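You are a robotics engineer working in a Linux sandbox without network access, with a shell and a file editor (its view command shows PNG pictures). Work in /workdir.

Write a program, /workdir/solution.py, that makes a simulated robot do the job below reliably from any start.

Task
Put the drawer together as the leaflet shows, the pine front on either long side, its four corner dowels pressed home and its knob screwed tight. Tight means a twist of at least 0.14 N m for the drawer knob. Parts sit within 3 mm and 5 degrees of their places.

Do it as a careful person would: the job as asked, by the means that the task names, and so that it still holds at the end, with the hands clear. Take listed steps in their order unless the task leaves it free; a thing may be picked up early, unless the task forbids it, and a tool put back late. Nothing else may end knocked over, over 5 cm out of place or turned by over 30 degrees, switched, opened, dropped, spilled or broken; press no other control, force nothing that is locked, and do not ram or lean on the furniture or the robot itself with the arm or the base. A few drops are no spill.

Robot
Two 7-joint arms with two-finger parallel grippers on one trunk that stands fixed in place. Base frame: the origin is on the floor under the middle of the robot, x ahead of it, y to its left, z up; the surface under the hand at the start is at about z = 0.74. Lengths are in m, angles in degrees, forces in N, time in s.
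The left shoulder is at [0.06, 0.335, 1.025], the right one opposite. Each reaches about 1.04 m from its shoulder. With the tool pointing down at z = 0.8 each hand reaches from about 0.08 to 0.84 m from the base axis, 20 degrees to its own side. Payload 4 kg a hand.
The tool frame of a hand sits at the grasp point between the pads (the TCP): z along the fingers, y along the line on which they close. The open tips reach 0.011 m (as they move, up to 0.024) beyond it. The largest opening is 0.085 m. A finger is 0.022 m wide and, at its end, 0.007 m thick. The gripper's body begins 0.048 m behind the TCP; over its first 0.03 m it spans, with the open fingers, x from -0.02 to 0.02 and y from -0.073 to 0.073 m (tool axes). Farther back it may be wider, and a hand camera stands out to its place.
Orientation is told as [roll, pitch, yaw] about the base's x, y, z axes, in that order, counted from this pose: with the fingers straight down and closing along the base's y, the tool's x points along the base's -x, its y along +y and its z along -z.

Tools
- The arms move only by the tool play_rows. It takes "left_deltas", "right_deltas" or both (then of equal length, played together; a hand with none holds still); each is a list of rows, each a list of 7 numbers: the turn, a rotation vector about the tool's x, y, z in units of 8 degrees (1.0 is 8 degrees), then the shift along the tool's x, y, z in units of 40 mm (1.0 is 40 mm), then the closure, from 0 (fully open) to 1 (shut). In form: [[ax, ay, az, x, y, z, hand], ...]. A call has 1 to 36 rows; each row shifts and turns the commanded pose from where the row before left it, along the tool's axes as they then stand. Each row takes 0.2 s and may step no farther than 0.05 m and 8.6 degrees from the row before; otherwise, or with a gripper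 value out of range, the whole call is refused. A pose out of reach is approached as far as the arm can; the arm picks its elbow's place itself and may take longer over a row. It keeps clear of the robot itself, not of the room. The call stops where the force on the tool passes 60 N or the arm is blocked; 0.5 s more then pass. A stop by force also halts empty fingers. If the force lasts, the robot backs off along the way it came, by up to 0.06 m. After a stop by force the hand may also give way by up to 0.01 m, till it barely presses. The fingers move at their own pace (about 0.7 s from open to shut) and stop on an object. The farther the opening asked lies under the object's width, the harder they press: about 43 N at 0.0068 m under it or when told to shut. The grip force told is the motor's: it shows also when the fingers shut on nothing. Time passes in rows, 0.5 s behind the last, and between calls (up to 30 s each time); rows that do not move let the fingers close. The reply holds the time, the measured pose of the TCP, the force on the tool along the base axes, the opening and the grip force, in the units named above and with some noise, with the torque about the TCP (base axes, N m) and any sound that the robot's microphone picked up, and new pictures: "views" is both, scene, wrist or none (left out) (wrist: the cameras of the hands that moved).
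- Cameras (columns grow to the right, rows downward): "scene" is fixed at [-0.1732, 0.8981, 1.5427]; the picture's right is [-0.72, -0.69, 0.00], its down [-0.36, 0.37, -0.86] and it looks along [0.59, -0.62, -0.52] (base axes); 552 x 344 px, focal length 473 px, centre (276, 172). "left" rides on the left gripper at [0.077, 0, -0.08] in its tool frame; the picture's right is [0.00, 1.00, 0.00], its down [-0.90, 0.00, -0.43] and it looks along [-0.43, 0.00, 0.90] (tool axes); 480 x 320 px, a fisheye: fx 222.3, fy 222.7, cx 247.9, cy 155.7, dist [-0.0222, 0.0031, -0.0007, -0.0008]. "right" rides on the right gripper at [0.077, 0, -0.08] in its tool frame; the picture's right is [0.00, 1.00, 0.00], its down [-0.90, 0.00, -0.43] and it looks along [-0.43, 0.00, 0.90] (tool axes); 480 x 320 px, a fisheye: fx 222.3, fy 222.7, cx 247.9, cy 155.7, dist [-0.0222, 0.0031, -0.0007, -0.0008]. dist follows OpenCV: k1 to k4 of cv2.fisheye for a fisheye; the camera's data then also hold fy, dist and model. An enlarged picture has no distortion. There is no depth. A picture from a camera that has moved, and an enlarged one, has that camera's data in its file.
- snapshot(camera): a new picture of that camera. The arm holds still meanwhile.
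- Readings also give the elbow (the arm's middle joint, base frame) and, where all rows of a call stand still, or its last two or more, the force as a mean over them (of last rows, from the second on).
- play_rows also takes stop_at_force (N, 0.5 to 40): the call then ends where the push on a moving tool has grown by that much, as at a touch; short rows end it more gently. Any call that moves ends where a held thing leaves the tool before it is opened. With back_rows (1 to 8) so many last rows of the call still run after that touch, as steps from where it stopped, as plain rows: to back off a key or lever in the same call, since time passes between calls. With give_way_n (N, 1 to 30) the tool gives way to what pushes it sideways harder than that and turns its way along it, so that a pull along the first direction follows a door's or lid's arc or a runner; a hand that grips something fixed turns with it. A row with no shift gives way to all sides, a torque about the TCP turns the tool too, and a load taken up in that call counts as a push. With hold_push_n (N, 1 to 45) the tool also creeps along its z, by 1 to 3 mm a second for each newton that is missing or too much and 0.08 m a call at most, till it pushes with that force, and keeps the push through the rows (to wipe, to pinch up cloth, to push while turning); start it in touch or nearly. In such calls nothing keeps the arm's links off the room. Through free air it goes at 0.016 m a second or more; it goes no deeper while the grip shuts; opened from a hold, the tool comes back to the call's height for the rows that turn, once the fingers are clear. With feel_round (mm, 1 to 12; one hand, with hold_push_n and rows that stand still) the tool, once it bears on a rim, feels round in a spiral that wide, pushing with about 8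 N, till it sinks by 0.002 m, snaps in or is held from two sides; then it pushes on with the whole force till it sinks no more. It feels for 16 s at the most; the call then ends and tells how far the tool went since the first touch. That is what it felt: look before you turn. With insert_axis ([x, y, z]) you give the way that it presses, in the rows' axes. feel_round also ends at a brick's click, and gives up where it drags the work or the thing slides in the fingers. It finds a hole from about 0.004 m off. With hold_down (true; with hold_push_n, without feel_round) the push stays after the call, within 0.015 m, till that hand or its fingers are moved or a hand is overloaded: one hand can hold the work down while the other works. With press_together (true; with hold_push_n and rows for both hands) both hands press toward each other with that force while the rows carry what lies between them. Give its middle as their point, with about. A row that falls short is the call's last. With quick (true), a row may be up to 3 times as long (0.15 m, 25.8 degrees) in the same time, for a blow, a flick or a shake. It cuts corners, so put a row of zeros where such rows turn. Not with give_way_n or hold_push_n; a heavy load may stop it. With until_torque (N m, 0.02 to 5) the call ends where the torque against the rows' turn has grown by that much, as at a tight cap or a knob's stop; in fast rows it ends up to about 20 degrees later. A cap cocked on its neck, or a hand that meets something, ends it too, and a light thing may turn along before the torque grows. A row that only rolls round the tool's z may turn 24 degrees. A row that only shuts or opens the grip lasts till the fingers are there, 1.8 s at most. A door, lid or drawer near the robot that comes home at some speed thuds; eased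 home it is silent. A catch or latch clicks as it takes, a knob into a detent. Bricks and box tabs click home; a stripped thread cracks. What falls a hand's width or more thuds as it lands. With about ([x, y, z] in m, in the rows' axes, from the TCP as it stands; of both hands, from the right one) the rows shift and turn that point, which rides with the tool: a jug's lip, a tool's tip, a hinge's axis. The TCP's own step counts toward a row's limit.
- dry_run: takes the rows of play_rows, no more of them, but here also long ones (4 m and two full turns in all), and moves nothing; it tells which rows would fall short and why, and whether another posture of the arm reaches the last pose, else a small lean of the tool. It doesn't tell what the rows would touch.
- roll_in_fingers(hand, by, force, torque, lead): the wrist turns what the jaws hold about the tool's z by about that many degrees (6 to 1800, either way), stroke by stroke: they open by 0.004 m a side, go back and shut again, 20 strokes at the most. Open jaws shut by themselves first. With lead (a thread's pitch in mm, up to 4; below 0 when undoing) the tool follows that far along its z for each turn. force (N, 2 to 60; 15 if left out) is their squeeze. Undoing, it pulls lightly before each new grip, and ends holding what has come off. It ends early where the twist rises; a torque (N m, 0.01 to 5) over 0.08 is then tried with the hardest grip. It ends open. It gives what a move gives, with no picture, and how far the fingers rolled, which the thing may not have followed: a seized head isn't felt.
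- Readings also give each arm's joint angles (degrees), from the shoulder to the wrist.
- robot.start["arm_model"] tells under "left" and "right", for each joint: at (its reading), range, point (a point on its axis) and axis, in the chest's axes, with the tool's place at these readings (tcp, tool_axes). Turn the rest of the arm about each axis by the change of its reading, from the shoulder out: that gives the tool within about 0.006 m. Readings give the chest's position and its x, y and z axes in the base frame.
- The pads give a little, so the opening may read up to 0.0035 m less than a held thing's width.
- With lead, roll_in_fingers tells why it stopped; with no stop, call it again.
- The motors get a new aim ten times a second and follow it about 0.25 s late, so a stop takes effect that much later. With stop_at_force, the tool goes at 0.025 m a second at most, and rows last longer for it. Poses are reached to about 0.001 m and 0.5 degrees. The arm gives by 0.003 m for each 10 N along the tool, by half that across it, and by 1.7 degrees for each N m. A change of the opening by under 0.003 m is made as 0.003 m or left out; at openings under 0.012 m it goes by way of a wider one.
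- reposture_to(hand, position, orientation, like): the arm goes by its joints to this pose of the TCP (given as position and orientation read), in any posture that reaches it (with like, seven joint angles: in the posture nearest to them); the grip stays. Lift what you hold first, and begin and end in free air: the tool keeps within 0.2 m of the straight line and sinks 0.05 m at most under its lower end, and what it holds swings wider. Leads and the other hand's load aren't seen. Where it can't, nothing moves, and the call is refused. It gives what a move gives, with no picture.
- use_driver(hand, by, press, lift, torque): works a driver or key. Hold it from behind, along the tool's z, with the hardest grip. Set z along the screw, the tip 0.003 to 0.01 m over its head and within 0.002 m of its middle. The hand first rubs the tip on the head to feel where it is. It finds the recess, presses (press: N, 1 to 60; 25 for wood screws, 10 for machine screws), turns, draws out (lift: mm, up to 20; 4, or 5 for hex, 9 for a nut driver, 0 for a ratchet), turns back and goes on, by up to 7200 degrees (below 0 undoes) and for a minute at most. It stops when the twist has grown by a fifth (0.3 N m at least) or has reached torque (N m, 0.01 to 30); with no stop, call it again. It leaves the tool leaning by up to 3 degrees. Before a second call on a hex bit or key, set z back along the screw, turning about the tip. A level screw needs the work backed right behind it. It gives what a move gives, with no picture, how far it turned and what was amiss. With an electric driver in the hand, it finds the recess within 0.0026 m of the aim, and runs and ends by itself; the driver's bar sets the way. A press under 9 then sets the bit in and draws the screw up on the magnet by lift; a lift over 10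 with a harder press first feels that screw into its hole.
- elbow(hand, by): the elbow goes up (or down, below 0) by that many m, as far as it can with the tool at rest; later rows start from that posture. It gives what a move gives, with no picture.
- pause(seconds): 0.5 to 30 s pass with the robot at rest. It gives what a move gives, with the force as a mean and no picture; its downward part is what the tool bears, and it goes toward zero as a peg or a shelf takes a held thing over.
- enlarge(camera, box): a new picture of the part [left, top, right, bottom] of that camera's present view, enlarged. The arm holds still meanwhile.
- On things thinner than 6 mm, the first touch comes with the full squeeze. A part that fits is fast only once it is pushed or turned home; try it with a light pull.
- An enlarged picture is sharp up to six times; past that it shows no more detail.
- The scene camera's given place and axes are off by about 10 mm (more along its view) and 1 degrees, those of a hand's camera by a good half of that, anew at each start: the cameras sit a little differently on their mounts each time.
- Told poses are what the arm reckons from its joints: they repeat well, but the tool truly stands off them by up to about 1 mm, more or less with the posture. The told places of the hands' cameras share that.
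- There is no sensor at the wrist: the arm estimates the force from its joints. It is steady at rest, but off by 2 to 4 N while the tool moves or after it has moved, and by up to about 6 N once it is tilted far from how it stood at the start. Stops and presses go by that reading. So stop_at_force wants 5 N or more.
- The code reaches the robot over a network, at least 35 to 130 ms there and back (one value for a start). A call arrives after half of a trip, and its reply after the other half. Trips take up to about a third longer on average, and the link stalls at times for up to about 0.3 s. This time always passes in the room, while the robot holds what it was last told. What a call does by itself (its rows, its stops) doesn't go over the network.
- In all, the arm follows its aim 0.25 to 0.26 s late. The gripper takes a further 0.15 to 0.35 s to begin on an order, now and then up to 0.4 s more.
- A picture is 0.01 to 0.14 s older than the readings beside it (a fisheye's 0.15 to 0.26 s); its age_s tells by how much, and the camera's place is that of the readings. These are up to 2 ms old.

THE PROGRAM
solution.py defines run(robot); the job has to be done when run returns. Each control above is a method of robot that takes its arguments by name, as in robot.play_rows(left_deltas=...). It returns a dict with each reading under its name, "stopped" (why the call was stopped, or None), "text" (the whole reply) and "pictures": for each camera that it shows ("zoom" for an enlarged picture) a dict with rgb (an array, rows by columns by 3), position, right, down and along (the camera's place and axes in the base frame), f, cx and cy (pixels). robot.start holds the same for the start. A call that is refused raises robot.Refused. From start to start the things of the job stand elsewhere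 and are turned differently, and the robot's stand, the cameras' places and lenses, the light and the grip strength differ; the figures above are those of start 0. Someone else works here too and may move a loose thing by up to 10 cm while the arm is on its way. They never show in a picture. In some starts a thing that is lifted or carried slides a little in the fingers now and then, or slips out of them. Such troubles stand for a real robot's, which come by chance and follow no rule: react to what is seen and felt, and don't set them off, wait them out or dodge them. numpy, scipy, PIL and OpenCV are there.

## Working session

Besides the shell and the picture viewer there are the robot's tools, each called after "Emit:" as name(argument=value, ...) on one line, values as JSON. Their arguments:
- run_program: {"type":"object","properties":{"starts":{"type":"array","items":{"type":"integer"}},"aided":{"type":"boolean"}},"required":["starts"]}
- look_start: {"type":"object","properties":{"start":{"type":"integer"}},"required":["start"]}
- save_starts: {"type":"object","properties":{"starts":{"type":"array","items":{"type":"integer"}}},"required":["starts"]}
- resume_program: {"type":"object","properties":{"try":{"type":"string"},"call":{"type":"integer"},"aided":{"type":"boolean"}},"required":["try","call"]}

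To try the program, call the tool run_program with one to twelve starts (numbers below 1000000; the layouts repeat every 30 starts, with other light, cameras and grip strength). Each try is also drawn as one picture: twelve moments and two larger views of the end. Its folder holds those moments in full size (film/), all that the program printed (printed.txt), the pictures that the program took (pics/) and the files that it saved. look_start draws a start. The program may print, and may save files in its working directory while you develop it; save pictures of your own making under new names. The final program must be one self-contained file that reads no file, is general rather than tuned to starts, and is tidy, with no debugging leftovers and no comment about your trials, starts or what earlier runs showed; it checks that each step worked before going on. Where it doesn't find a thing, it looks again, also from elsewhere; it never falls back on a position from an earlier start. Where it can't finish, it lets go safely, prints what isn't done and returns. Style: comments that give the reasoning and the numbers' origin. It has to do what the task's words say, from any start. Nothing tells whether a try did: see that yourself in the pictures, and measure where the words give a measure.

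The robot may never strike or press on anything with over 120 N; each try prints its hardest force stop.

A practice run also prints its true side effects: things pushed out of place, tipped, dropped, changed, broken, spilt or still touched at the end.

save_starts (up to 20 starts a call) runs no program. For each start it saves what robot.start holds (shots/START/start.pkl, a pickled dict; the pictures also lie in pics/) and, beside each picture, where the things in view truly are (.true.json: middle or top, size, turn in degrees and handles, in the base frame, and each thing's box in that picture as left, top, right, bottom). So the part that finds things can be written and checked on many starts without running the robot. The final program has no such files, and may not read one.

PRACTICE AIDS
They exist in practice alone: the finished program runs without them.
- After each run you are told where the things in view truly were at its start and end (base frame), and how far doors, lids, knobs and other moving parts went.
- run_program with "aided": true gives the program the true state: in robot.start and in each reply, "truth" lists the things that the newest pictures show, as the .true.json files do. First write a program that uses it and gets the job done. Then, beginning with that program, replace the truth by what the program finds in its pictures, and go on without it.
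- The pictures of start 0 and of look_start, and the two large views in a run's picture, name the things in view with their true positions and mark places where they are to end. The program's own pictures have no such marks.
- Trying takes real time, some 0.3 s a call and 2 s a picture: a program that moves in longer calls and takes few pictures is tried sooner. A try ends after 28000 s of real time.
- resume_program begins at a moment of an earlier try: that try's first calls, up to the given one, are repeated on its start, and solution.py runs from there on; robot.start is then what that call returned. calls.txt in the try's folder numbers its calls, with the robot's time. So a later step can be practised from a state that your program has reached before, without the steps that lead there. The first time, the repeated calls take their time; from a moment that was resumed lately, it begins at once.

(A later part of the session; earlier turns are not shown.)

```bash
cd /workdir && cat src/c_shapes.py
```

```text
# ---------------------------------------------------------------- shapes (given in mm, kept in m)

def box(size, x=0.0, y=0.0, z=0.0):
    return np.array([x, y, z]) + np.outer([-0.5, 0.5], size)


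def span(x, y, z):
    return np.sort(np.transpose([x, y, z]), axis=0).astype(float)


def inside(boxes, points, margin=0.0):
    points = np.asarray(points)[..., None, :]
    return ((points > boxes[:, 0] - margin) & (points < boxes[:, 1] + margin)).all(-1).any(-1)


def skin(boxes, spacing):
    """Points on the faces of the boxes."""
    points = [np.zeros((0, 3))]
    for low, high in boxes:
        ticks = [np.linspace(a, b, int(np.ceil((b - a) / spacing)) + 1) for a, b in zip(low, high)]
        grid = np.stack(np.meshgrid(*ticks), -1).reshape(-1, 3)
        points.append(grid[((grid == low) | (grid == high)).any(1)])
    return np.vstack(points)


def circle(radius, z, count):
    angles = np.linspace(0, 2 * np.pi, count + 1)
    return np.c_[radius * np.cos(angles), radius * np.sin(angles), np.full(count + 1, z)]


class Blocks:
    """Boxes less cuts. `holes` are (x, y, z, diameter) of bores' mouths, `pegs` only hide things."""

    def __init__(self, stuff, blocks, cuts=(), holes=(), pegs=(), turns=(0,)):
        self.stuff, self.twins = stuff, [turn("z", angle) for angle in turns]
        blocks, cuts, self.pegs = (np.reshape(b, (-1, 2, 3)) * MM for b in (blocks, cuts, pegs))
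        self.bounds = np.array([blocks.min((0, 1)), blocks.max((0, 1))])
        planes = [np.unique(np.round(np.r_[blocks, cuts][..., a], 6)) for a in range(3)]
        cells = np.stack(np.meshgrid(*[(p[1:] + p[:-1]) / 2 for p in planes], indexing="ij"), -1)
        solid = inside(blocks, cells) & ~inside(cuts, cells)
        self.boxes = self.merged(solid.copy(), planes) if len(cuts) else blocks
        self.lines, self.corners = self.outer_edges(solid, planes)
        self.pieces = np.vstack([self.cut_up(*line) for line in self.lines])
        for x, y, z, diameter in holes:
            rim = (circle(diameter / 2, z, 10) + [x, y, 0]) * MM
            self.pieces = np.r_[self.pieces, np.stack([rim[:-1], rim[1:]], 1)]
        self.marks = np.arange(len(self.pieces)) >= len(self.pieces) - 10 * len(holes)

    @cached_property
    def points(self):
        return skin(self.boxes, 2 * MM)

    @cached_property
    def surface(self):
        return np.r_[self.points, skin(self.pegs, 2 * MM)]

    @staticmethod
    def merged(solid, planes):
        boxes = []
        while solid.any():
            low = np.argwhere(solid)[0]
            high = low + 1
            for step in np.eye(3, dtype=int):
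                while (high + step <= solid.shape).all() and solid[tuple(map(slice, low, high + step))].all():
                    high = high + step
            solid[tuple(map(slice, low, high))] = False
            boxes.append([[p[i] for p, i in zip(planes, end)] for end in (low, high)])
        return np.array(boxes)

    @staticmethod
    def outer_edges(solid, planes):
        """Grid lines with just one solid cell round them, and the normals of their two faces."""
        lines, corners = [], []
        for a in range(3):
            order = [a, (a + 1) % 3, (a + 2) % 3]
            cells = np.pad(solid.transpose(order), 1).astype(int)
            quarters = {(i, j): cells[:, i:cells.shape[1] - 1 + i, j:cells.shape[2] - 1 + j] for i in (0, 1) for j in (0, 1)}
            for (i, j), quarter in quarters.items():
                steps = np.diff(quarter * (sum(quarters.values()) == 1), axis=0).transpose(1, 2, 0)
                for first, last in zip(np.argwhere(steps > 0), np.argwhere(steps < 0)):
                    lines.append([[planes[k][np.roll(end, 1)[order.index(k)]] for k in range(3)] for end in (first, last)])
                    corners.append([np.eye(3)[order[1]] * (1 - 2 * i), np.eye(3)[order[2]] * (1 - 2 * j)])
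        return np.array(lines), np.array(corners)

    @staticmethod
    def cut_up(a, b):
        """Pieces of up to 8 mm: long enough to average the chipboard's speckle out."""
        ends = np.linspace(a, b, int(np.ceil(norm(b - a) / (8 * MM))) + 1)
        return np.stack([ends[:-1], ends[1:]], 1)

    def outline(self, eye):
        return self.pieces, self.marks


class Turned:
    """A body of revolution about z, from (z, radius) pairs."""

    def __init__(self, stuff, profile, reversible=False):
        self.stuff = stuff
        self.twins = [turn("z", angle) @ turn("x", flip) for angle in range(0, 360, 15) for flip in (0, 180)[:1 + reversible]]
        z, radius = np.transpose(profile) * MM
        self.levels = np.unique(np.r_[z, np.arange(z[0], z[-1], MM)].round(6))
        self.radii = np.interp(self.levels, z, radius)
        self.points = self.surface = np.vstack([circle(r, level, 36) for level, r in zip(self.levels, self.radii)])
        self.bounds = np.array([self.points.min(0), self.points.max(0)])
        self.pegs, self.boxes = self.bounds[None], np.zeros((0, 2, 3))
        self.profile = z, radius

    def outline(self, eye):
        """The silhouette from `eye`: rims and grazing lines, less what lies before or behind a cross-section."""
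        z, radius = self.profile
        rims = [circle(r, level, 8 + int(r / MM)) for level, r in zip(z, radius)]
        pieces = [np.stack([rim[:-1], rim[1:]], 1) for rim in rims]
        ends = [np.c_[rim[:-1, :2] + rim[1:, :2]] for rim in rims]
        for rim, middle, r in zip(pieces, ends, radius):     # tangents instead of chords
            rim[..., :2] *= (2 * r / norm(middle, axis=1))[:, None, None]
        for k in range(len(z) - 1):
            slope = (radius[k + 1] - radius[k]) / (z[k + 1] - z[k])
            cosine = (radius[k] + slope * (eye[2] - z[k])) / (norm(eye[:2]) + 1e-9)
            if abs(cosine) < 1 and z[k + 1] - z[k] > 2 * MM:
                for angle in np.arctan2(eye[1], eye[0]) + np.array([-1, 1]) * np.arccos(cosine):
                    pieces.append(Blocks.cut_up(*[np.array([radius[j] * np.cos(angle), radius[j] * np.sin(angle), z[j]]) for j in (k, k + 1)]))
        pieces = np.vstack(pieces)
        rays = pieces.mean(1) - eye
        crossings = eye[:2] + rays[:, None, :2] * ((self.levels - eye[2]) / (rays[:, 2:] + 1e-12))[..., None]
        free = (norm(crossings, axis=2) > self.radii - 0.1 * MM).all(1)
        return pieces[free], np.zeros(free.sum(), bool)


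# The kit, as measured in enlarged pictures. Panels: x along them, y through them (grooves at +y), z up.
def grooves(places):
    return [box([6.7, 4, 48], x, 4) for x in places]


def long_wall(stuff, pegs=()):
    return Blocks(stuff, box([230, 12, 48]), grooves([-76, -26, 26, 76]) + [box([12.3, 12, 24], s * 108.85, 0, -12) for s in (-1, 1)],
                  [(s * 109, 0, 24, 6.3) for s in (-1, 1)], pegs)


SIDE = Blocks("wood", box([140, 12, 48]), grooves([-30, 30]) + [box([12.3, 12, 24], s * 63.85, 0, 12) for s in (-1, 1)],
              [(s * 64, 0, 0, 6.4) for s in (-1, 1)])
BACK = long_wall("wood")
FRONT = long_wall("pine", box([5, 11, 5], y=-11.5))
LONG = Blocks("wood", box([213, 6, 44]), [box([6.7, 6, 22.5], x, 0, 10.75) for x in (-76, -26, 26, 76)], turns=(0, 180))
SHORT = Blocks("wood", box([123, 6, 44]), [box([37.9, 6, 16], z=14)] + [box([6.7, 6, 22.5], x, 0, -10.75) for x in (-30, 30)],
               turns=(0, 180))
TROUGH = Blocks("walnut", box([203, 37, 18]), box([190, 27, 14], z=2), turns=(0, 180))
DOWEL = Turned("walnut", [(-21.5, 1.8), (-20, 3), (20, 3), (21.5, 1.8)], reversible=True)
KNOB = Turned("yellow", [(-12, 8.3), (-6.8, 6.9), (-3, 6.9), (1.2, 12.7), (5.5, 13), (9.1, 12.6), (12, 7.1)])

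# The drawer's frame has its origin on top of the bottom's middle, x away from the robot.
SIGNS = [(1, 1), (-1, 1), (-1, -1), (1, -1)]
BOTTOM = Blocks("wood", box([140, 230, 9], z=-4.5),
                pegs=[box([6, 6, 10], sx * x, sy * y, 5) for x, y in ((64, 51), (47, 109)) for sx, sy in SIGNS])

# The board's frame is the drawer's when the bottom lies in the middle of its stops.
BOARD = Blocks("board", span([-105, 215], [-364, 364], [-24, -9]))
RACKS = Blocks("rack", [box([12, 30, 6], sx * 77, sy * 81, -6) for sx, sy in SIGNS] + [box([36, 14, 6], 0, s * 122.5, -6) for s in (-1, 1)]
               + [span([x - 9, x + 9], y, [-9, 9]) for x, y in ((-5, (-258, -144)), (115, (-258, -144)), (100, (249, 333)),
                                                                 (170, (249, 333)), (-75, (185, 331)), (15, (185, 331)))]
               + [span([x - 6, x + 6], [-338, -282], [-9, 3]) for x in (-5, 115)] + [span([86, 164], [160, 226], [-9, 9])],
               [span([-20, 130], [y - t, y + t], [-6, 9]) for y, t in ((-240, 6.7), (-198, 3.7), (-160, 3.7))]
               + [span([85, 185], [y - 6.7, y + 6.7], [-6, 9]) for y in (267, 315)]
               + [span([-90, 30], [y - 3.7, y + 3.7], [-6, 9]) for y in (201, 239, 277, 315)])


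def place(x, y, z, yaw=0):
    return shift(x * MM, y * MM, z * MM) @ turn("z", yaw)


class Thing:
    def __init__(self, name, shape, pose):
        self.name, self.shape, self.pose = name, shape, pose

    def at(self, pose):
        return Thing(self.name, self.shape, pose)

    @property
    def middle(self):
        return self.pose[:3, 3]
```

```bash
cd /workdir && cat src/d_vision.py
```

```text
# ---------------------------------------------------------------- pictures and edge fitting

class View:
    """A picture of a hand's camera, the camera's true pose, and the hands that it may show."""

    def __init__(self, picture, hand, hands):
        self.picture, self.tool, self.name = picture, hand.pose, hand.name
        self.image = picture["rgb"].astype(np.float32)
        self.hands = [Thing(h.name, hull_at(h.width), h.pose) for h in hands]
        # The place is reckoned from the tool's reading, since that is what the moves go by.
        u, _, v = np.linalg.svd(np.c_[picture["right"], picture["down"], picture["along"]])
        self.camera = self.tool @ CAMERA
        self.camera[:3, :3] = u @ v
        self.camera = self.tool @ hand.mount @ inv(self.tool) @ self.camera

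    def through(self, camera):
        view = copy(self)
        view.camera = camera
        return view

    @property
    def eye(self):
        return self.camera[:3, 3]

    def project(self, points):
        local, lens = (np.asarray(points) - self.eye) @ self.camera[:3, :3], self.picture
        if lens.get("model") == "fisheye":
            radius = norm(local[..., :2], axis=-1, keepdims=True) + 1e-12
            angle = np.arctan2(radius, local[..., 2:])
            flat = local[..., :2] / radius * angle * np.polyval([*lens["dist"][::-1], 1], angle ** 2)
        else:
            flat = local[..., :2] / np.maximum(local[..., 2:], 1e-3)
        return flat * [lens["f"], lens.get("fy", lens["f"])] + [lens["cx"], lens["cy"]]

    def shows(self, pixels, margin=3):
        within = ((pixels > margin) & (pixels < np.array(self.image.shape[1::-1]) - margin)).all(-1)
        if self.picture.get("model") == "fisheye":       # the lens's circle ends about a radian from its axis
            within &= norm(pixels - [self.picture["cx"], self.picture["cy"]], axis=-1) < 0.95 * self.picture["f"]
        return within

    def sample(self, pixels):
        grid = (pixels.reshape(len(pixels), -1, 2) - 0.5).astype(np.float32)
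        return cv2.remap(self.image, grid, None, cv2.INTER_LINEAR, borderMode=cv2.BORDER_REPLICATE).reshape(*pixels.shape[:-1], 3)


def cast(things, eye, rays):
    """What unit rays meet first: distance, index of the thing (-1: none), face normal (0: a peg)."""
    depth, who, facing = np.full(len(rays), np.inf), np.full(len(rays), -1), np.zeros((len(rays), 3))
    for index, thing in enumerate(things):
        boxes = np.r_[thing.shape.boxes, thing.shape.pegs] - carry(inv(thing.pose), eye)
        slopes = 1 / (rays @ thing.pose[:3, :3] + 1e-12)
        a, b = boxes.min((0, 1)) * slopes, boxes.max((0, 1)) * slopes
        live = np.flatnonzero(np.maximum(np.minimum(a, b).max(1), 0) < np.minimum(np.maximum(a, b).min(1), depth))
        if not len(live):
            continue
        a, b = boxes[:, 0] * slopes[live, None], boxes[:, 1] * slopes[live, None]
        entry = np.minimum(a, b)
        near = entry.max(2)
        near[(near > np.maximum(a, b).min(2)) | (near < 0)] = np.inf
        first = near.argmin(1)
        rows = np.flatnonzero(near.min(1) < depth[live])
        hit, first = live[rows], first[rows]
        depth[hit], who[hit] = near[rows, first], index
        facing[hit] = thing.pose[:3, :3].T[entry[rows, first].argmax(1)] * (first < len(thing.shape.boxes))[:, None]
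    return depth, who, facing


class Edges:
    """The edges of `things` that a view should show, and the steps of colour found across each."""

    def __init__(self, view, things, others):
        self.view = view
        outlines = [thing.shape.outline(carry(inv(thing.pose), view.eye)) for thing in things]
        ends = np.vstack([carry(thing.pose, pieces) for thing, (pieces, _) in zip(things, outlines)])
        marks = np.concatenate([marks for _, marks in outlines])
        owner = np.repeat(np.arange(len(things)), [len(pieces) for pieces, _ in outlines])
        pixels = view.project(ends)
        keep = view.shows(pixels).all(1) & (norm(pixels[:, 1] - pixels[:, 0], axis=1) > 1.5)
        ends, marks, owner, pixels = ends[keep], marks[keep], owner[keep], pixels[keep]
        points, along = ends.mean(1), pixels[:, 1] - pixels[:, 0]
        middle, across = view.project(points), unit(along[:, ::-1] * [-1, 1])
        # pixels across the edge for each metre that the point moves
        gain = np.stack([((view.project(points + step) - middle) * across).sum(1) for step in np.eye(3) * 1e-5], 1) * 1e5

        # What lies a pixel to either side tells whether the edge is in sight and how strong it should be.
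        round_ones = np.array([isinstance(thing.shape, Turned) for thing in things])
        scene = [thing for thing, is_round in zip(things, round_ones) if not is_round] + list(others) + view.hands
        aside = gain / (gain ** 2).sum(1, keepdims=True)
        depth, who, facing = cast(scene, view.eye, unit(np.r_[points - aside, points + aside] - view.eye))
        depth, who, facing = depth.reshape(2, -1), who.reshape(2, -1), facing.reshape(2, -1, 3)
        stuff = np.array([thing.shape.stuff for thing in scene] + ["table"])[who]
        distance = norm(points - view.eye, axis=1)
        behind = depth - distance
        slack = 0.3 * MM + 3 * norm(aside, axis=1)
        own = who == (np.cumsum(~round_ones) - 1)[owner]
        flush = (stuff[0] == stuff[1]) & ((facing[0] * facing[1]).sum(1) ** 2 > 0.97)
        weight = np.where(stuff[0] != stuff[1], 1.0, np.where(flush, np.where(abs(np.subtract(*np.minimum(behind, 1))) > 4 * slack, 0.25, 0.001), 0.6))
        weight = np.where(marks, 1.0, weight) * (own & (abs(behind) < 4 * slack)).any(0) * ((behind > -slack) | own & (behind > -4 * slack)).all(0) * (behind > -slack).any(0)
        weight = np.where(round_ones[owner], 1.0 * (behind > -slack).all(0), weight)
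        weight *= ~((who >= 0) & ~facing.any(2)).any(0) | round_ones[owner] & (behind > 0).all(0)
        weight *= np.minimum(norm(ends[:, 1] - ends[:, 0], axis=1) / (6 * MM), 1) ** 0.5 * np.minimum(norm(along, axis=1) / 6, 1)
        keep = weight > 0
        self.points, self.gain, self.weight, self.owner = points[keep], gain[keep], weight[keep], owner[keep]
        self.middle, self.along, self.across = middle[keep], along[keep], across[keep]
        self.stuff, self.own = stuff[:, keep], own[:, keep]

    def lever(self, frame):
        """Pixels across each edge for a shift (m) along and a turn (degrees) about the axes of `frame`."""
        moment = np.radians(np.cross(self.points - frame[:3, 3], self.gain))
        return np.c_[self.gain @ frame[:3, :3], moment @ frame[:3, :3]]

    def measure(self, reach, count=4):
        """Offsets (pixels) and strengths (0 to 1) of the clearest steps within `reach` of each edge."""
        if not len(reach):
            return np.zeros((2, 0, count))
        offsets = np.arange(-np.ceil(reach.max()) - 3, np.ceil(reach.max()) + 4)
        lengthwise = np.linspace(-0.4, 0.4, 9)[:, None, None] * self.along[:, None, None]
        profile = self.view.sample(self.middle[:, None, None] + lengthwise + offsets[:, None] * self.across[:, None, None]).mean(1)
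        slope = norm(gaussian_filter1d(profile, 1.0, axis=1, order=1, mode="nearest"), axis=2)
        contrast = slope / (norm(gaussian_filter1d(profile, 2.0, axis=1, mode="nearest"), axis=2) + 40)
        before, at, after = slope[:, :-2], slope[:, 1:-1], slope[:, 2:]
        where = offsets[1:-1] + 0.5 * (before - after) / np.minimum(before - 2 * at + after, -1e-6)
        strength = contrast[:, 1:-1] ** 2 / (contrast[:, 1:-1] ** 2 + 0.03 ** 2)
        strength *= (at >= before) & (at > after) & (abs(where) < reach[:, None])
        best = np.argsort(-strength, axis=1)[:, :count]
        return np.stack([np.take_along_axis(np.clip(where, -99, 99), best, 1), np.take_along_axis(strength, best, 1)])

    def shown(self):
        """For each edge, from 0 to 1: how clearly the picture has a step there, within a pixel or 0.25 mm."""
        tolerance = np.maximum(1.0, 0.25 * MM * norm(self.gain, axis=1))
        return agreement(0 * tolerance, *self.measure(3 * tolerance), tolerance)[0]


def moved(frame, motion):
    return frame @ shift(*motion[:3]) @ spin(motion[3:]) @ inv(frame)


def agreement(shifts, offsets, strengths, tolerance):
    """For edges moved by `shifts` pixels: how well the best step of each agrees, and where it lies."""
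    fits = strengths * np.exp(-0.5 * ((offsets - shifts[..., None]) / tolerance[..., None]) ** 2)
    best = fits.argmax(-1)
    return np.take_along_axis(fits, best[..., None], -1)[..., 0], offsets[np.arange(len(offsets)), best]


def solve(lever, weight, offsets, strengths, prior, starts):
    """The motion (in standard deviations, expected at `prior`) that lays the edges on the steps.
    Parallel edges lie close, so it starts from many guesses, each with a tolerance that shrinks."""
    guesses = np.random.default_rng(0).normal(size=(starts, lever.shape[1]))
    guesses[0] = 0
    wide = np.maximum(0.3 * norm(lever, axis=1), 1.0) if starts > 1 else np.ones(len(lever))
    squares = (lever[:, :, None] * lever[:, None]).reshape(len(lever), -1)
    for share in (1, 1, 0.7, 0.7, 0.4, 0.4, 0.2, 0, 0, 0):
        tolerance = wide ** share * 0.8
        fits, targets = agreement(guesses @ lever.T, offsets, strengths, tolerance)
        trust = weight * fits / tolerance ** 2
        normal = (trust @ squares).reshape(len(guesses), *[lever.shape[1]] * 2) + np.eye(lever.shape[1])
        scores = fits @ weight - 0.5 * ((guesses - prior) ** 2).sum(1)
        guesses = np.linalg.solve(normal, ((trust * targets) @ lever + prior)[..., None])[..., 0]
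    return guesses[scores.argmax()]


def fit(things, others, views, frame, doubt, starts=40):
    """The rigid motion that lays `things` on the views. `doubt`: the standard deviations of its
    shift (mm) along and its turn (degrees) about the axes of `frame`."""
    doubt = np.asarray(doubt, float) * [MM, MM, MM, 1, 1, 1]
    total = np.zeros(6)
    for breadth, tries in ((1.0, starts), (0.3, starts // 4 + 1), (0.0, 1)):
        edges = [Edges(view, [thing.at(moved(frame, total * doubt) @ thing.pose) for thing in things], others) for view in views]
        levers = [e.lever(moved(frame, total * doubt) @ frame) * doubt for e in edges]
        if sum(map(len, levers)) < 6:
            break
        steps = np.concatenate([e.measure(np.clip(2.5 * breadth * norm(lever, axis=1), 3, 50)) for e, lever in zip(edges, levers)], 1)
        total += solve(np.vstack(levers), np.concatenate([e.weight for e in edges]), *steps, -total, tries)
    return moved(frame, total * doubt)


def evidence(things, others, views):
    """The weight of the edges that should show, and the share of it that does."""
    edges = [Edges(view, things, others) for view in views]
    expected = sum(e.weight.sum() for e in edges)
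    return expected, sum(e.shown() @ e.weight for e in edges) / (expected + 1e-9)
```

```bash
cd /workdir && cat src/e_plan.py
```

```text
# ---------------------------------------------------------------- room for the hands

def tips(width):
    """How far the fingertips stand beyond the TCP: they swing on 57 mm links, 24 mm out when shut."""
    return 0.024 - 0.057 + np.sqrt(0.057 ** 2 - (width / 2 - 0.006) ** 2)


class Hull:
    """Boxes round a hand in its tool frame, as measured in the other hand's pictures."""
    stuff, boxes = "hand", np.zeros((0, 2, 3))

    def __init__(self, width):
        self.width, half, tip = width, width / 2 / MM, tips(width) / MM
        levels, inner, outer = [tip - 38, tip - 46, tip - 56, -48, -64, -85], [half, half * 0.8, half * 0.4, 0, 0], half + np.array([24, 33, 45, 58, 70])
        self.fingers = MM * np.array([span([-11, 11], [s * half, s * (half + thick)], z) for s in (-1, 1)
                                      for thick, z in ((7, [tip - 5, tip]), (12, [tip - 22, tip - 5]), (15, [tip - 38, tip - 22]))])
        self.links = MM * np.array([span([-20, 20], [s * inner[k], s * min(outer[k], 73)], levels[k:k + 2]) for s in (-1, 1) for k in range(5)])
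        self.body = MM * np.array([span([-38, 38], [-38, 38], [-135, -85]), span([-52, -30], [-17, 17], [-122, -82]),
                                   span([30, 100], [-14, 14], [-118, -82]), span([38, 87], [-45, 45], [-178, -132]),
                                   span([-46, 46], [-46, 46], [-355, -135])])
        self.pegs = np.r_[self.fingers, self.links, self.body]
        grow = np.array([[-1], [1]]) * MM
        self.finger_points = skin(self.fingers, 4 * MM)
        self.arm_points = np.r_[skin(self.links + 2 * grow, 7 * MM), skin(self.body + 8 * grow, 18 * MM)]
        self.points = np.r_[self.finger_points, self.arm_points]
        self.corners = skin(np.r_[self.fingers[::3], self.links[::5], self.body[2::2]], 1.0)


hull = lru_cache(None)(lambda millimetres: Hull(millimetres * MM))


def hull_at(width):
    return hull(int(round(np.clip(width, 0, OPENING) / MM)))


def carry_all(poses, points):
    return points @ poses[:, :3, :3].transpose(0, 2, 1) + poses[:, None, :3, 3]


class Ground:
    """The height of everything on the table, in 1 mm cells. What is clear of it stays clear going straight up."""
    CORNER, CELLS = np.array([0.15, -0.75]), (1000, 1500)

    def __init__(self, things, board):
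        self.table, self.yaw = carry(board, BOARD.bounds)[0, 2], heading(board[:3, 0])
        heights = np.full(self.CELLS, self.table, np.float32)
        points = np.vstack([np.zeros((0, 3))] + [carry(thing.pose, thing.shape.surface) for thing in things])
        points = points[np.argsort(points[:, 2])]
        heights[self.cells(points)] = points[:, 2]
        # The leaflet leans back on its stand behind the board.
        behind = self.CORNER[0] + np.arange(self.CELLS[0]) * MM - carry(board, [0.245, 0, 0])[0]
        heights = np.maximum(heights, (self.table + np.clip(3 * behind, 0, 0.35))[:, None]).astype(np.float32)
        self.maps = [cv2.dilate(heights, cv2.getStructuringElement(cv2.MORPH_ELLIPSE if size > 3 else cv2.MORPH_RECT, (size, size))) for size in (3, 7, 25)]
        self.maps.append(cv2.erode(self.maps[0], np.ones((7, 7))))

    def height(self, points, berth=0):
        """The ground under `points`, widened by 1, 3 or 12 mm (berth 0, 1, 2) or narrowed by 2 mm (berth 3)."""
        return self.maps[berth][self.cells(points)]

    def cells(self, points):
        return tuple(np.clip(((points[..., a] - self.CORNER[a]) / MM).astype(int), 0, self.CELLS[a] - 1) for a in range(2))

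    def gap(self, poses, points, berth=0):
        """For each pose, the least height of `points` over the ground."""
        points = carry_all(np.reshape(poses, (-1, 4, 4)), points)
        return (points[..., 2] - self.height(points, berth)).min(1)

    def bears(self, poses, points, within):
        """Whether a thing could rest at each pose: it neither floats nor lies far inside the ground."""
        points = carry_all(poses, points)
        return (((points[..., 2] - self.height(points, 1)).min(1) < within)
                & ((points[..., 2] < self.height(points, 3) - within).mean(1) < 0.1))


def strain(hand, poses):
    """How awkward each pose is for the arm; 10 and more is out of its range. It takes the elbow to be up."""
    def beyond(value, easy, limit):
        return 10 * np.maximum((value - easy) / (limit - easy), 0) ** 3

    def angle(a, b):
        return np.degrees(np.arccos(np.clip((unit(a) * unit(b)).sum(-1), -1, 1)))

    along, (elbow, wrist) = poses[..., :3, 2], hand.limbs(poses)
    length = norm(wrist - hand.shoulder, axis=-1)
    hinge = np.cross(wrist - elbow, along)
    fifth, sixth, seventh = angle(hinge, np.cross([0, 0, 1], wrist - hand.shoulder)), angle(wrist - elbow, along), angle(hinge, -poses[..., :3, 1])
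    # The wrist may also bend backward, with the joints before and behind it turned by half a turn; it returns from that badly.
    twist = np.minimum(beyond(fifth, 50, 165) + beyond(seventh, 80, 155), 1 + beyond(180 - fifth, 30, 165) + beyond(180 - seventh, 60, 155))
    return (beyond(length, 0.6, 0.722) + beyond(length, 0.38, 0.265) + beyond(sixth, 70, 115) + twist + beyond(angle(along, np.array([0, 0, -1])), 10, 125)
            + beyond(-hand.side * wrist[..., 1], -0.05, 0.35) + beyond(norm(wrist[..., :2], axis=-1), 0.32, 0.17))


# ---------------------------------------------------------------- grips

Grip = namedtuple("Grip", "pose width centre firm")     # tool in the part's frame; centre and RMS radius of the contact
RIM, RIM_IN_HAND = np.array([[0, 0, 5.5], [0, 0, 15]]) * MM      # the knob is held by the rim of its head, 8 mm from the fingertips


def knob_grips():
    """The firm grips, on the rim, serve for turning it. The others, with the fingertips only, get it up from wherever it lies."""
    found = []
    holds = [(RIM, 26 * MM, np.eye(4), range(0, 181, 10)), (np.array([0, 0, -10.5 * MM]), 16 * MM, np.eye(4), range(90, 181, 10)),
             (np.zeros(3), 24 * MM, turn("x", 90), [0])]        # across its head, across its foot, from end to end
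    for (centre, width, frame, angles), flip in itertools.product(holds, (0, 180)):
        places = [(np.array([x * MM, 0, tips(width) - 4 * MM]), 3 * MM) for x in (-7, -3.5, 0, 3.5, 7)] + [(RIM_IN_HAND, 8 * MM)] * (centre is RIM)
        for angle, (in_hand, firm) in itertools.product(angles, places):
            pose = shift(*centre) @ frame @ turn("y", angle) @ turn("z", flip) @ shift(*-in_hand)
            if not clash(pose, width + MM, np.eye(4), KNOB.points, 0.0):
                found.append((pose, width, centre, firm))
    return Grip(*map(np.array, zip(*found)))


@lru_cache(None)
def grips(shape):
    """All the ways to pinch a shape, as one Grip of arrays."""
    if shape is KNOB:
        return knob_grips()
    found, pegs = [], shape.surface[len(shape.points):]
    # Besides square across its faces, a leaning panel can be pinched by its two long edges, and a dowel by its ends.
    for roll, angle in [*itertools.product([0] if shape is DOWEL else (0, 60, 75, 90, 105, 120), range(0, 360, 15)), *[(90, 90)] * (shape is DOWEL)]:
        frame = turn("x", roll) @ turn("y", angle)
        points = shape.points @ frame[:3, :3]
        low, high = points[:, 1].min(), points[:, 1].max()
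        faces = [points[abs(points[:, 1] - side) < 0.3 * MM] for side in (low, high)]
        proud = pegs @ frame[:3, :3]
        proud = proud[abs(proud[:, 1] - (low + high) / 2) > (high - low) / 2]
        tip, step = tips(high - low), 2 * MM if shape is DOWEL else 8 * MM
        for across in np.arange(-15, 16) * step:
            under = [face[abs(face[:, 0] - across) < 10.5 * MM] for face in faces]
            if not all(map(len, under)):
                continue
            # The part must stay before the links, and before the body and the camera.
            deepest = min(points[(points[:, 0] > across - a) & (points[:, 0] < across + b), 2].min() + room
                          for a, b, room in ((0.022, 0.022, 0.04), (0.105, 0.105, 0.095)))
            deepest = min([deepest, *proud[abs(proud[:, 0] - across) < 0.016, 2] - 2 * MM])
            for depth in max(face[:, 2].min() for face in under) + np.array([3, 4.5, 9, 14, 19, 25]) * MM:
                pads = [face[(face[:, 2] < depth) & (face[:, 2] > depth - 0.037)] for face in under]
                if depth > deepest or not all(map(len, pads)):
                    break
                a, b = (pad.mean(0) for pad in pads)
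                if norm((a - b)[::2]) < 0.62 * (high - low):       # within the pads' friction
                    firm = min(np.sqrt(pad[:, ::2].var(0).sum()) for pad in pads) * min(1, (depth - max(a[2], b[2])) / (4 * MM)) ** 0.5
                    found += [(frame @ shift(across, (low + high) / 2, depth - tip) @ turn("z", flip), high - low,
                               carry(frame, (a + b) / 2), firm * (1 if roll % 90 == 0 else 0.6)) for flip in (0, 180)]
    grip = Grip(*map(np.array, zip(*found)))
    keep = (grip.firm > 1.2 * MM) & (abs(((grip.centre - grip.pose[:, :3, 3]) * grip.pose[:, :3, 0]).sum(1)) < (1 if shape is not DOWEL else 9 * MM))
    return Grip(*(column[keep] for column in grip))


def fit_for_work(shape):
    return grips(shape).firm > (5 * MM if shape is KNOB else 0)


def way_in(poses):
    """The direction from which the jaws come over a thing: as near to straight above as passes between them."""
    closing = poses[..., :3, 1]
    return unit(np.array([0, 0, 1]) - closing * closing[..., 2:])


def room_cost(poses, width, ground):
    """The cost of the crowding at each tool pose (inf: it collides), and how far each jaw may open beyond `width`."""
    cost, spare = np.full(len(poses), np.inf), np.zeros(len(poses))
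    shut = hull_at(width)
    live = np.flatnonzero(ground.gap(poses, shut.finger_points) > 0.3 * MM)
    live = live[ground.gap(poses[live], shut.arm_points) > 0]
    for extra, berth, price in ((7 * MM, 1, 0), (4.5 * MM, 1, 0.3), (4 * MM, 0, 1.0), (2 * MM, 0, 2.5)):
        opened = hull_at(width + 2 * extra)
        backed = poses[live].copy()
        backed[:, :3, 3] += 0.02 * way_in(backed)
        clear = (ground.gap(poses[live], opened.finger_points, berth) > 0.3 * MM) & (ground.gap(backed, opened.finger_points) > 0)
        clear[clear] = ground.gap(poses[live[clear]], opened.arm_points) > 0
        cost[live[clear]], spare[live[clear]] = price, extra
        live = live[~clear]
    return cost, spare


Station = namedtuple("Station", "poses ground tilt")     # equivalent poses of a part; the tool's best tilt there, or None
Choice = namedtuple("Choice", "cost hand width grip tools spares")      # the tool's pose and the jaws' spare room at each station


def lying(part, ground, tilt=None):
    """The station at which a part is now. The grips of a round one are listed for one azimuth only."""
    twins = [turn("z", angle) for angle in range(0, 360, 15)] if isinstance(part.shape, Turned) else [np.eye(4)]
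    return Station([part.pose @ twin for twin in twins], ground, tilt)


def rank(hand, shape, stations, count=1, balance=1.0, allowed=None):
    """The cheapest grips that serve at all the stations. Cheap bounds come first, so that few need the full test."""
    grip = grips(shape)
    sideways = ((grip.centre - grip.pose[:, :3, 3]) * grip.pose[:, :3, 0]).sum(1)
    own = (4 * MM / grip.firm) ** 2 + balance * (grip.centre[:, 0] / 0.02) ** 2 + (sideways / (6 * MM)) ** 2
    if allowed is not None:
        own = np.where(allowed, own, np.inf)
    tools, bounds = [], []
    for station in stations:
        poses = np.array(station.poses)[:, None] @ grip.pose
        cost = strain(hand, poses) + (poses[..., 2, 1] / 0.5) ** 2 + hand.shunned(poses)
        if station.tilt is not None:
            cost += ((np.degrees(np.arctan2(poses[..., 2, 0], -poses[..., 2, 2])) - station.tilt) / 22) ** 2
        cost[(cost > 10) | (poses[..., 2, 2] > -0.2) | np.isinf(own)] = np.inf
        for width in np.unique(grip.width):
            live = np.isfinite(cost) & (grip.width == width)
            cost[live] += np.where(station.ground.gap(poses[live], hull_at(width).corners) > 0, 0, np.inf)
        tools.append(poses)
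        bounds.append(cost)
    least = own + sum(bound.min(0) for bound in bounds)
    found = []
    for index in np.argsort(least)[:np.isfinite(least).sum()][:2500]:
        if len(found) >= count and found[count - 1].cost <= least[index]:
            break
        total, chosen, spares = own[index], [], []
        for station, poses, bound in zip(stations, tools, bounds):
            live = np.flatnonzero(bound[:, index] < bound[:, index].min() + 4)
            cost, spare = room_cost(poses[live, index], grip.width[index], station.ground)
            cost += bound[live, index]
            total += cost.min()
            chosen.append(poses[live[cost.argmin()], index])
            spares.append(spare[cost.argmin()])
            if np.isinf(total):
                break
        else:
            found.append(Choice(total, hand, grip.width[index], grip.pose[index], chosen, spares))
            found.sort(key=lambda choice: choice.cost)
    return found[:count]


def clash(pose, width, other_pose, points, margin):
    """Whether `points`, carried by `other_pose`, come within `margin` of a hand."""
    points = carry(inv(pose) @ other_pose, points)
    return inside(hull_at(width).pegs, points[norm(points[:, :2], axis=1) < 0.105 + margin], margin).any()


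def arms_meet(hand, pose, other, other_pose):
    """Whether two arms, each some 0.1 m thick, come too near each other."""
    a, b = (np.linspace([h.shoulder, *h.limbs(p)], [*h.limbs(p), carry(p, [0, 0, -0.17])], 8).reshape(-1, 3) for h, p in ((hand, pose), (other, other_pose)))
    return norm(a[:, None] - b, axis=2).min() < 0.15


def vantages(hand, target, eyes, ground):
    """Tool poses that put the camera at one of `eyes` and `target` in the part of the picture
    above the fingers (12 degrees over its middle), with their costs."""
    turns = np.array([aiming([0, 0, 0], bearing, tilt) for bearing in range(0, 360, 20) for tilt in (0, 15, 30, 45, 60)])
    poses = np.repeat(turns[None], len(eyes), 0)
    poses[..., :3, 3] = np.array(eyes)[:, None] - turns[:, :3, :3] @ CAMERA[:3, 3]
    poses = poses.reshape(-1, 4, 4)
    x, y, z = np.einsum("ni,nij->jn", target - (poses @ CAMERA)[:, :3, 3], (poses @ CAMERA)[:, :3, :3])
    cost = strain(hand, poses) + (np.degrees(np.arctan2(x, z)) / 22) ** 2 + ((np.degrees(np.arctan2(y, z)) + 12) / 8) ** 2 + hand.shunned(poses)
    poses, cost = poses[cost < 10], cost[cost < 10]
    clear = (ground.gap(poses, hull_at(OPENING).points[::3], 2) > 0.03) & (poses[:, 2, 3] > ground.table + 0.12)
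    return poses[clear], cost[clear]


def meeting(giver, taker, shape, spot, ground):
    """The part's pose over `spot` at which two hands with these grips are most at ease, and its cost."""
    poses = np.tile(shift(*spot), (6000, 1, 1))
    poses[:, :3, :3] = Rotation.random(len(poses), 0).as_matrix()
    cost = 0
    for choice in (giver, taker):
        tools = poses @ choice.grip
        cost = cost + strain(choice.hand, tools) + choice.hand.shunned(tools) + 2 * (1 + choice.hand.side * tools[:, 1, 2]) ** 2
    pose = poses[cost.argmin()]
    points = np.vstack([shape.points] + [carry(choice.grip, hull_at(choice.width + 0.02).points) for choice in (giver, taker)])
    return up(0.03 - ground.gap(pose, points, 2)[0]) @ pose, cost.min()


def handovers(giver, taker, shape, here, there, spot):
    """Pairs of grips by which one hand picks a part up near an end and the other takes it from there."""
    along = grips(shape).centre[:, 2 if isinstance(shape, Turned) else 0]
    picks = [choice for side in (-1, 1) for least in (0.5, 0.75)
             for choice in rank(giver, shape, [here], 8, 0.05, side * along > least * abs(along).max())]
    seats = rank(taker, shape, [there], 16, allowed=fit_for_work(shape)) if picks else []
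    if shape is KNOB:       # it is so short that the two pairs of jaws must cross
        seats = [choice._replace(grip=turn("z", angle) @ choice.grip) for choice in seats for angle in (90, 270)]
    found = []
    for first, second in sorted(itertools.product(picks, seats), key=lambda pair: pair[0].cost + pair[1].cost):
        wide, points = first.width + 0.016, hull_at(second.width + 0.02).points
        if not (any(clash(first.grip @ up(-a), wide, second.grip @ up(-b), points, 3 * MM) for a, b in ((0, 0), (0, 0.03), (0.03, 0)))
                or clash(first.grip, first.width, second.grip, hull_at(second.width).points, 1.5 * MM)):
            pose, cost = meeting(first, second, shape, spot, here.ground)
            found.append((first.cost + second.cost + cost, first, second, pose))
            if len(found) == 12:
                break
    return found


# ---------------------------------------------------------------- shoving what cannot be gripped

Shove = namedtuple("Shove", "cost hand width tool stroke on_top")


def strokes_into_open(part, rest, hands):
    """Level moves of a part toward room and reach, with their costs. `rest` is the ground without it."""
    points = carry(part.pose, part.shape.points[::5])
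    crowd = cv2.GaussianBlur(np.clip(rest.maps[0] - points[:, 2].max(), 0, 0.05), None, 20)      # 20 mm: half the breadth of a hand's links

    def hardship(stroke):
        tool = aiming(part.middle + stroke + [0, 0, 0.02], 0)
        return 600 * crowd[rest.cells(points + stroke)].mean() + min(strain(hand, tool) for hand in hands) + 20 * norm(stroke)

    for azimuth in range(0, 360, 15):
        strokes = np.arange(16)[:, None] * 4 * MM * turn("z", azimuth)[:3, 0]
        gaps = rest.gap([shift(*stroke) for stroke in strokes], points, 3)
        strokes = strokes[np.cumprod(gaps > min(gaps[0], 0) - 2 * MM) > 0][4:]
        if len(strokes):
            stroke = min(strokes, key=hardship)
            yield hardship(stroke) - hardship(0 * stroke), stroke


def shoves(hand, width, part, strokes, ground, rest):
    """Ways to do `strokes` with a fingertip, tried at random: from behind the part or, by friction, from on top of it."""
    random, count, shell = np.random.default_rng(len(hand.failures)), 150000, hull_at(width)
    ends = shell.finger_points[shell.finger_points[:, 2] > tips(width) - MM]
    turns = np.array([aiming([0, 0, 0], ground.yaw + bearing, tilt) @ turn("x", roll)
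                      for bearing in range(0, 360, 15) for tilt in (-30, -12, 0, 0, 0, 12, 30) for roll in (-25, -12, 0, 12, 25)])
    poses = random.choice(turns[strain(hand, shift(*part.middle) @ turns) < 10], count)
    spots = random.choice(carry(part.pose, part.shape.points), count) + random.normal(size=(count, 3)) * 9 * MM
    poses[:, :3, 3] = spots - poses[:, :3, 1] * random.choice([-1, 1], (count, 1)) * (width / 2 + 3.5 * MM) - poses[:, :3, 2] * tips(width)
    lift = MM - ground.gap(poses, ends)
    poses[:, 2, 3] += lift
    live = np.flatnonzero(spots[:, 2] + lift < corners_of(part)[:, 2].max() + 3 * MM)
    live = live[ground.gap(poses[live], shell.corners) > 0]
    poses, spots = poses[live], spots[live]
    on_top = rest.gap(poses, ends) > 5.5 * MM
    # A fingertip should have a millimetre of play beside the part, or else bear well on it.
    doubtful = np.where(on_top, ground.gap(poses, ends[abs(ends[:, 0]) < 8 * MM], 3) > 3 * MM, ground.gap(poses, ends, 1) < -MM)
    cost = strain(hand, poses) + hand.shunned(poses) + 20 * (1 + poses[:, 2, 2]) + 4 * width + np.where(on_top, 2 + 10 * doubtful, 1.5 * doubtful)
    live = np.argsort(cost)[:(cost < 10).sum()]
    live = np.concatenate([some[ground.gap(poses[some], shell.points[::3]) > 0] for some in np.array_split(live[:60000], 30)])
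    for gain, stroke in strokes:
        way = unit(stroke)
        ahead = shift(*8 * MM * way) @ poses[live]
        rolls = part.shape is DOWEL and abs(way @ part.pose[:3, 2]) < 0.9
        useful = live[np.where(on_top[live], not rolls, ground.gap(ahead, ends, 3) < -1.5 * MM) & (rest.gap(ahead, ends) > 0)]
        # Pushed off its middle, the part turns rather than moves.
        total = gain + cost[useful] + 2 * (np.cross(spots[useful] - part.middle, way)[:, 2] / part.shape.bounds[1].max()) ** 2
        for price, k in sorted(zip(total, useful))[:30]:
            whole = stroke + way * 4 * MM * ~on_top[k]
            if rest.gap([shift(*step) @ poses[k] for step in np.linspace(0, whole, 16)], shell.points).min() > 4 * MM * on_top[k]:
                yield Shove(price, hand, width, poses[k], whole, on_top[k])
                break
```

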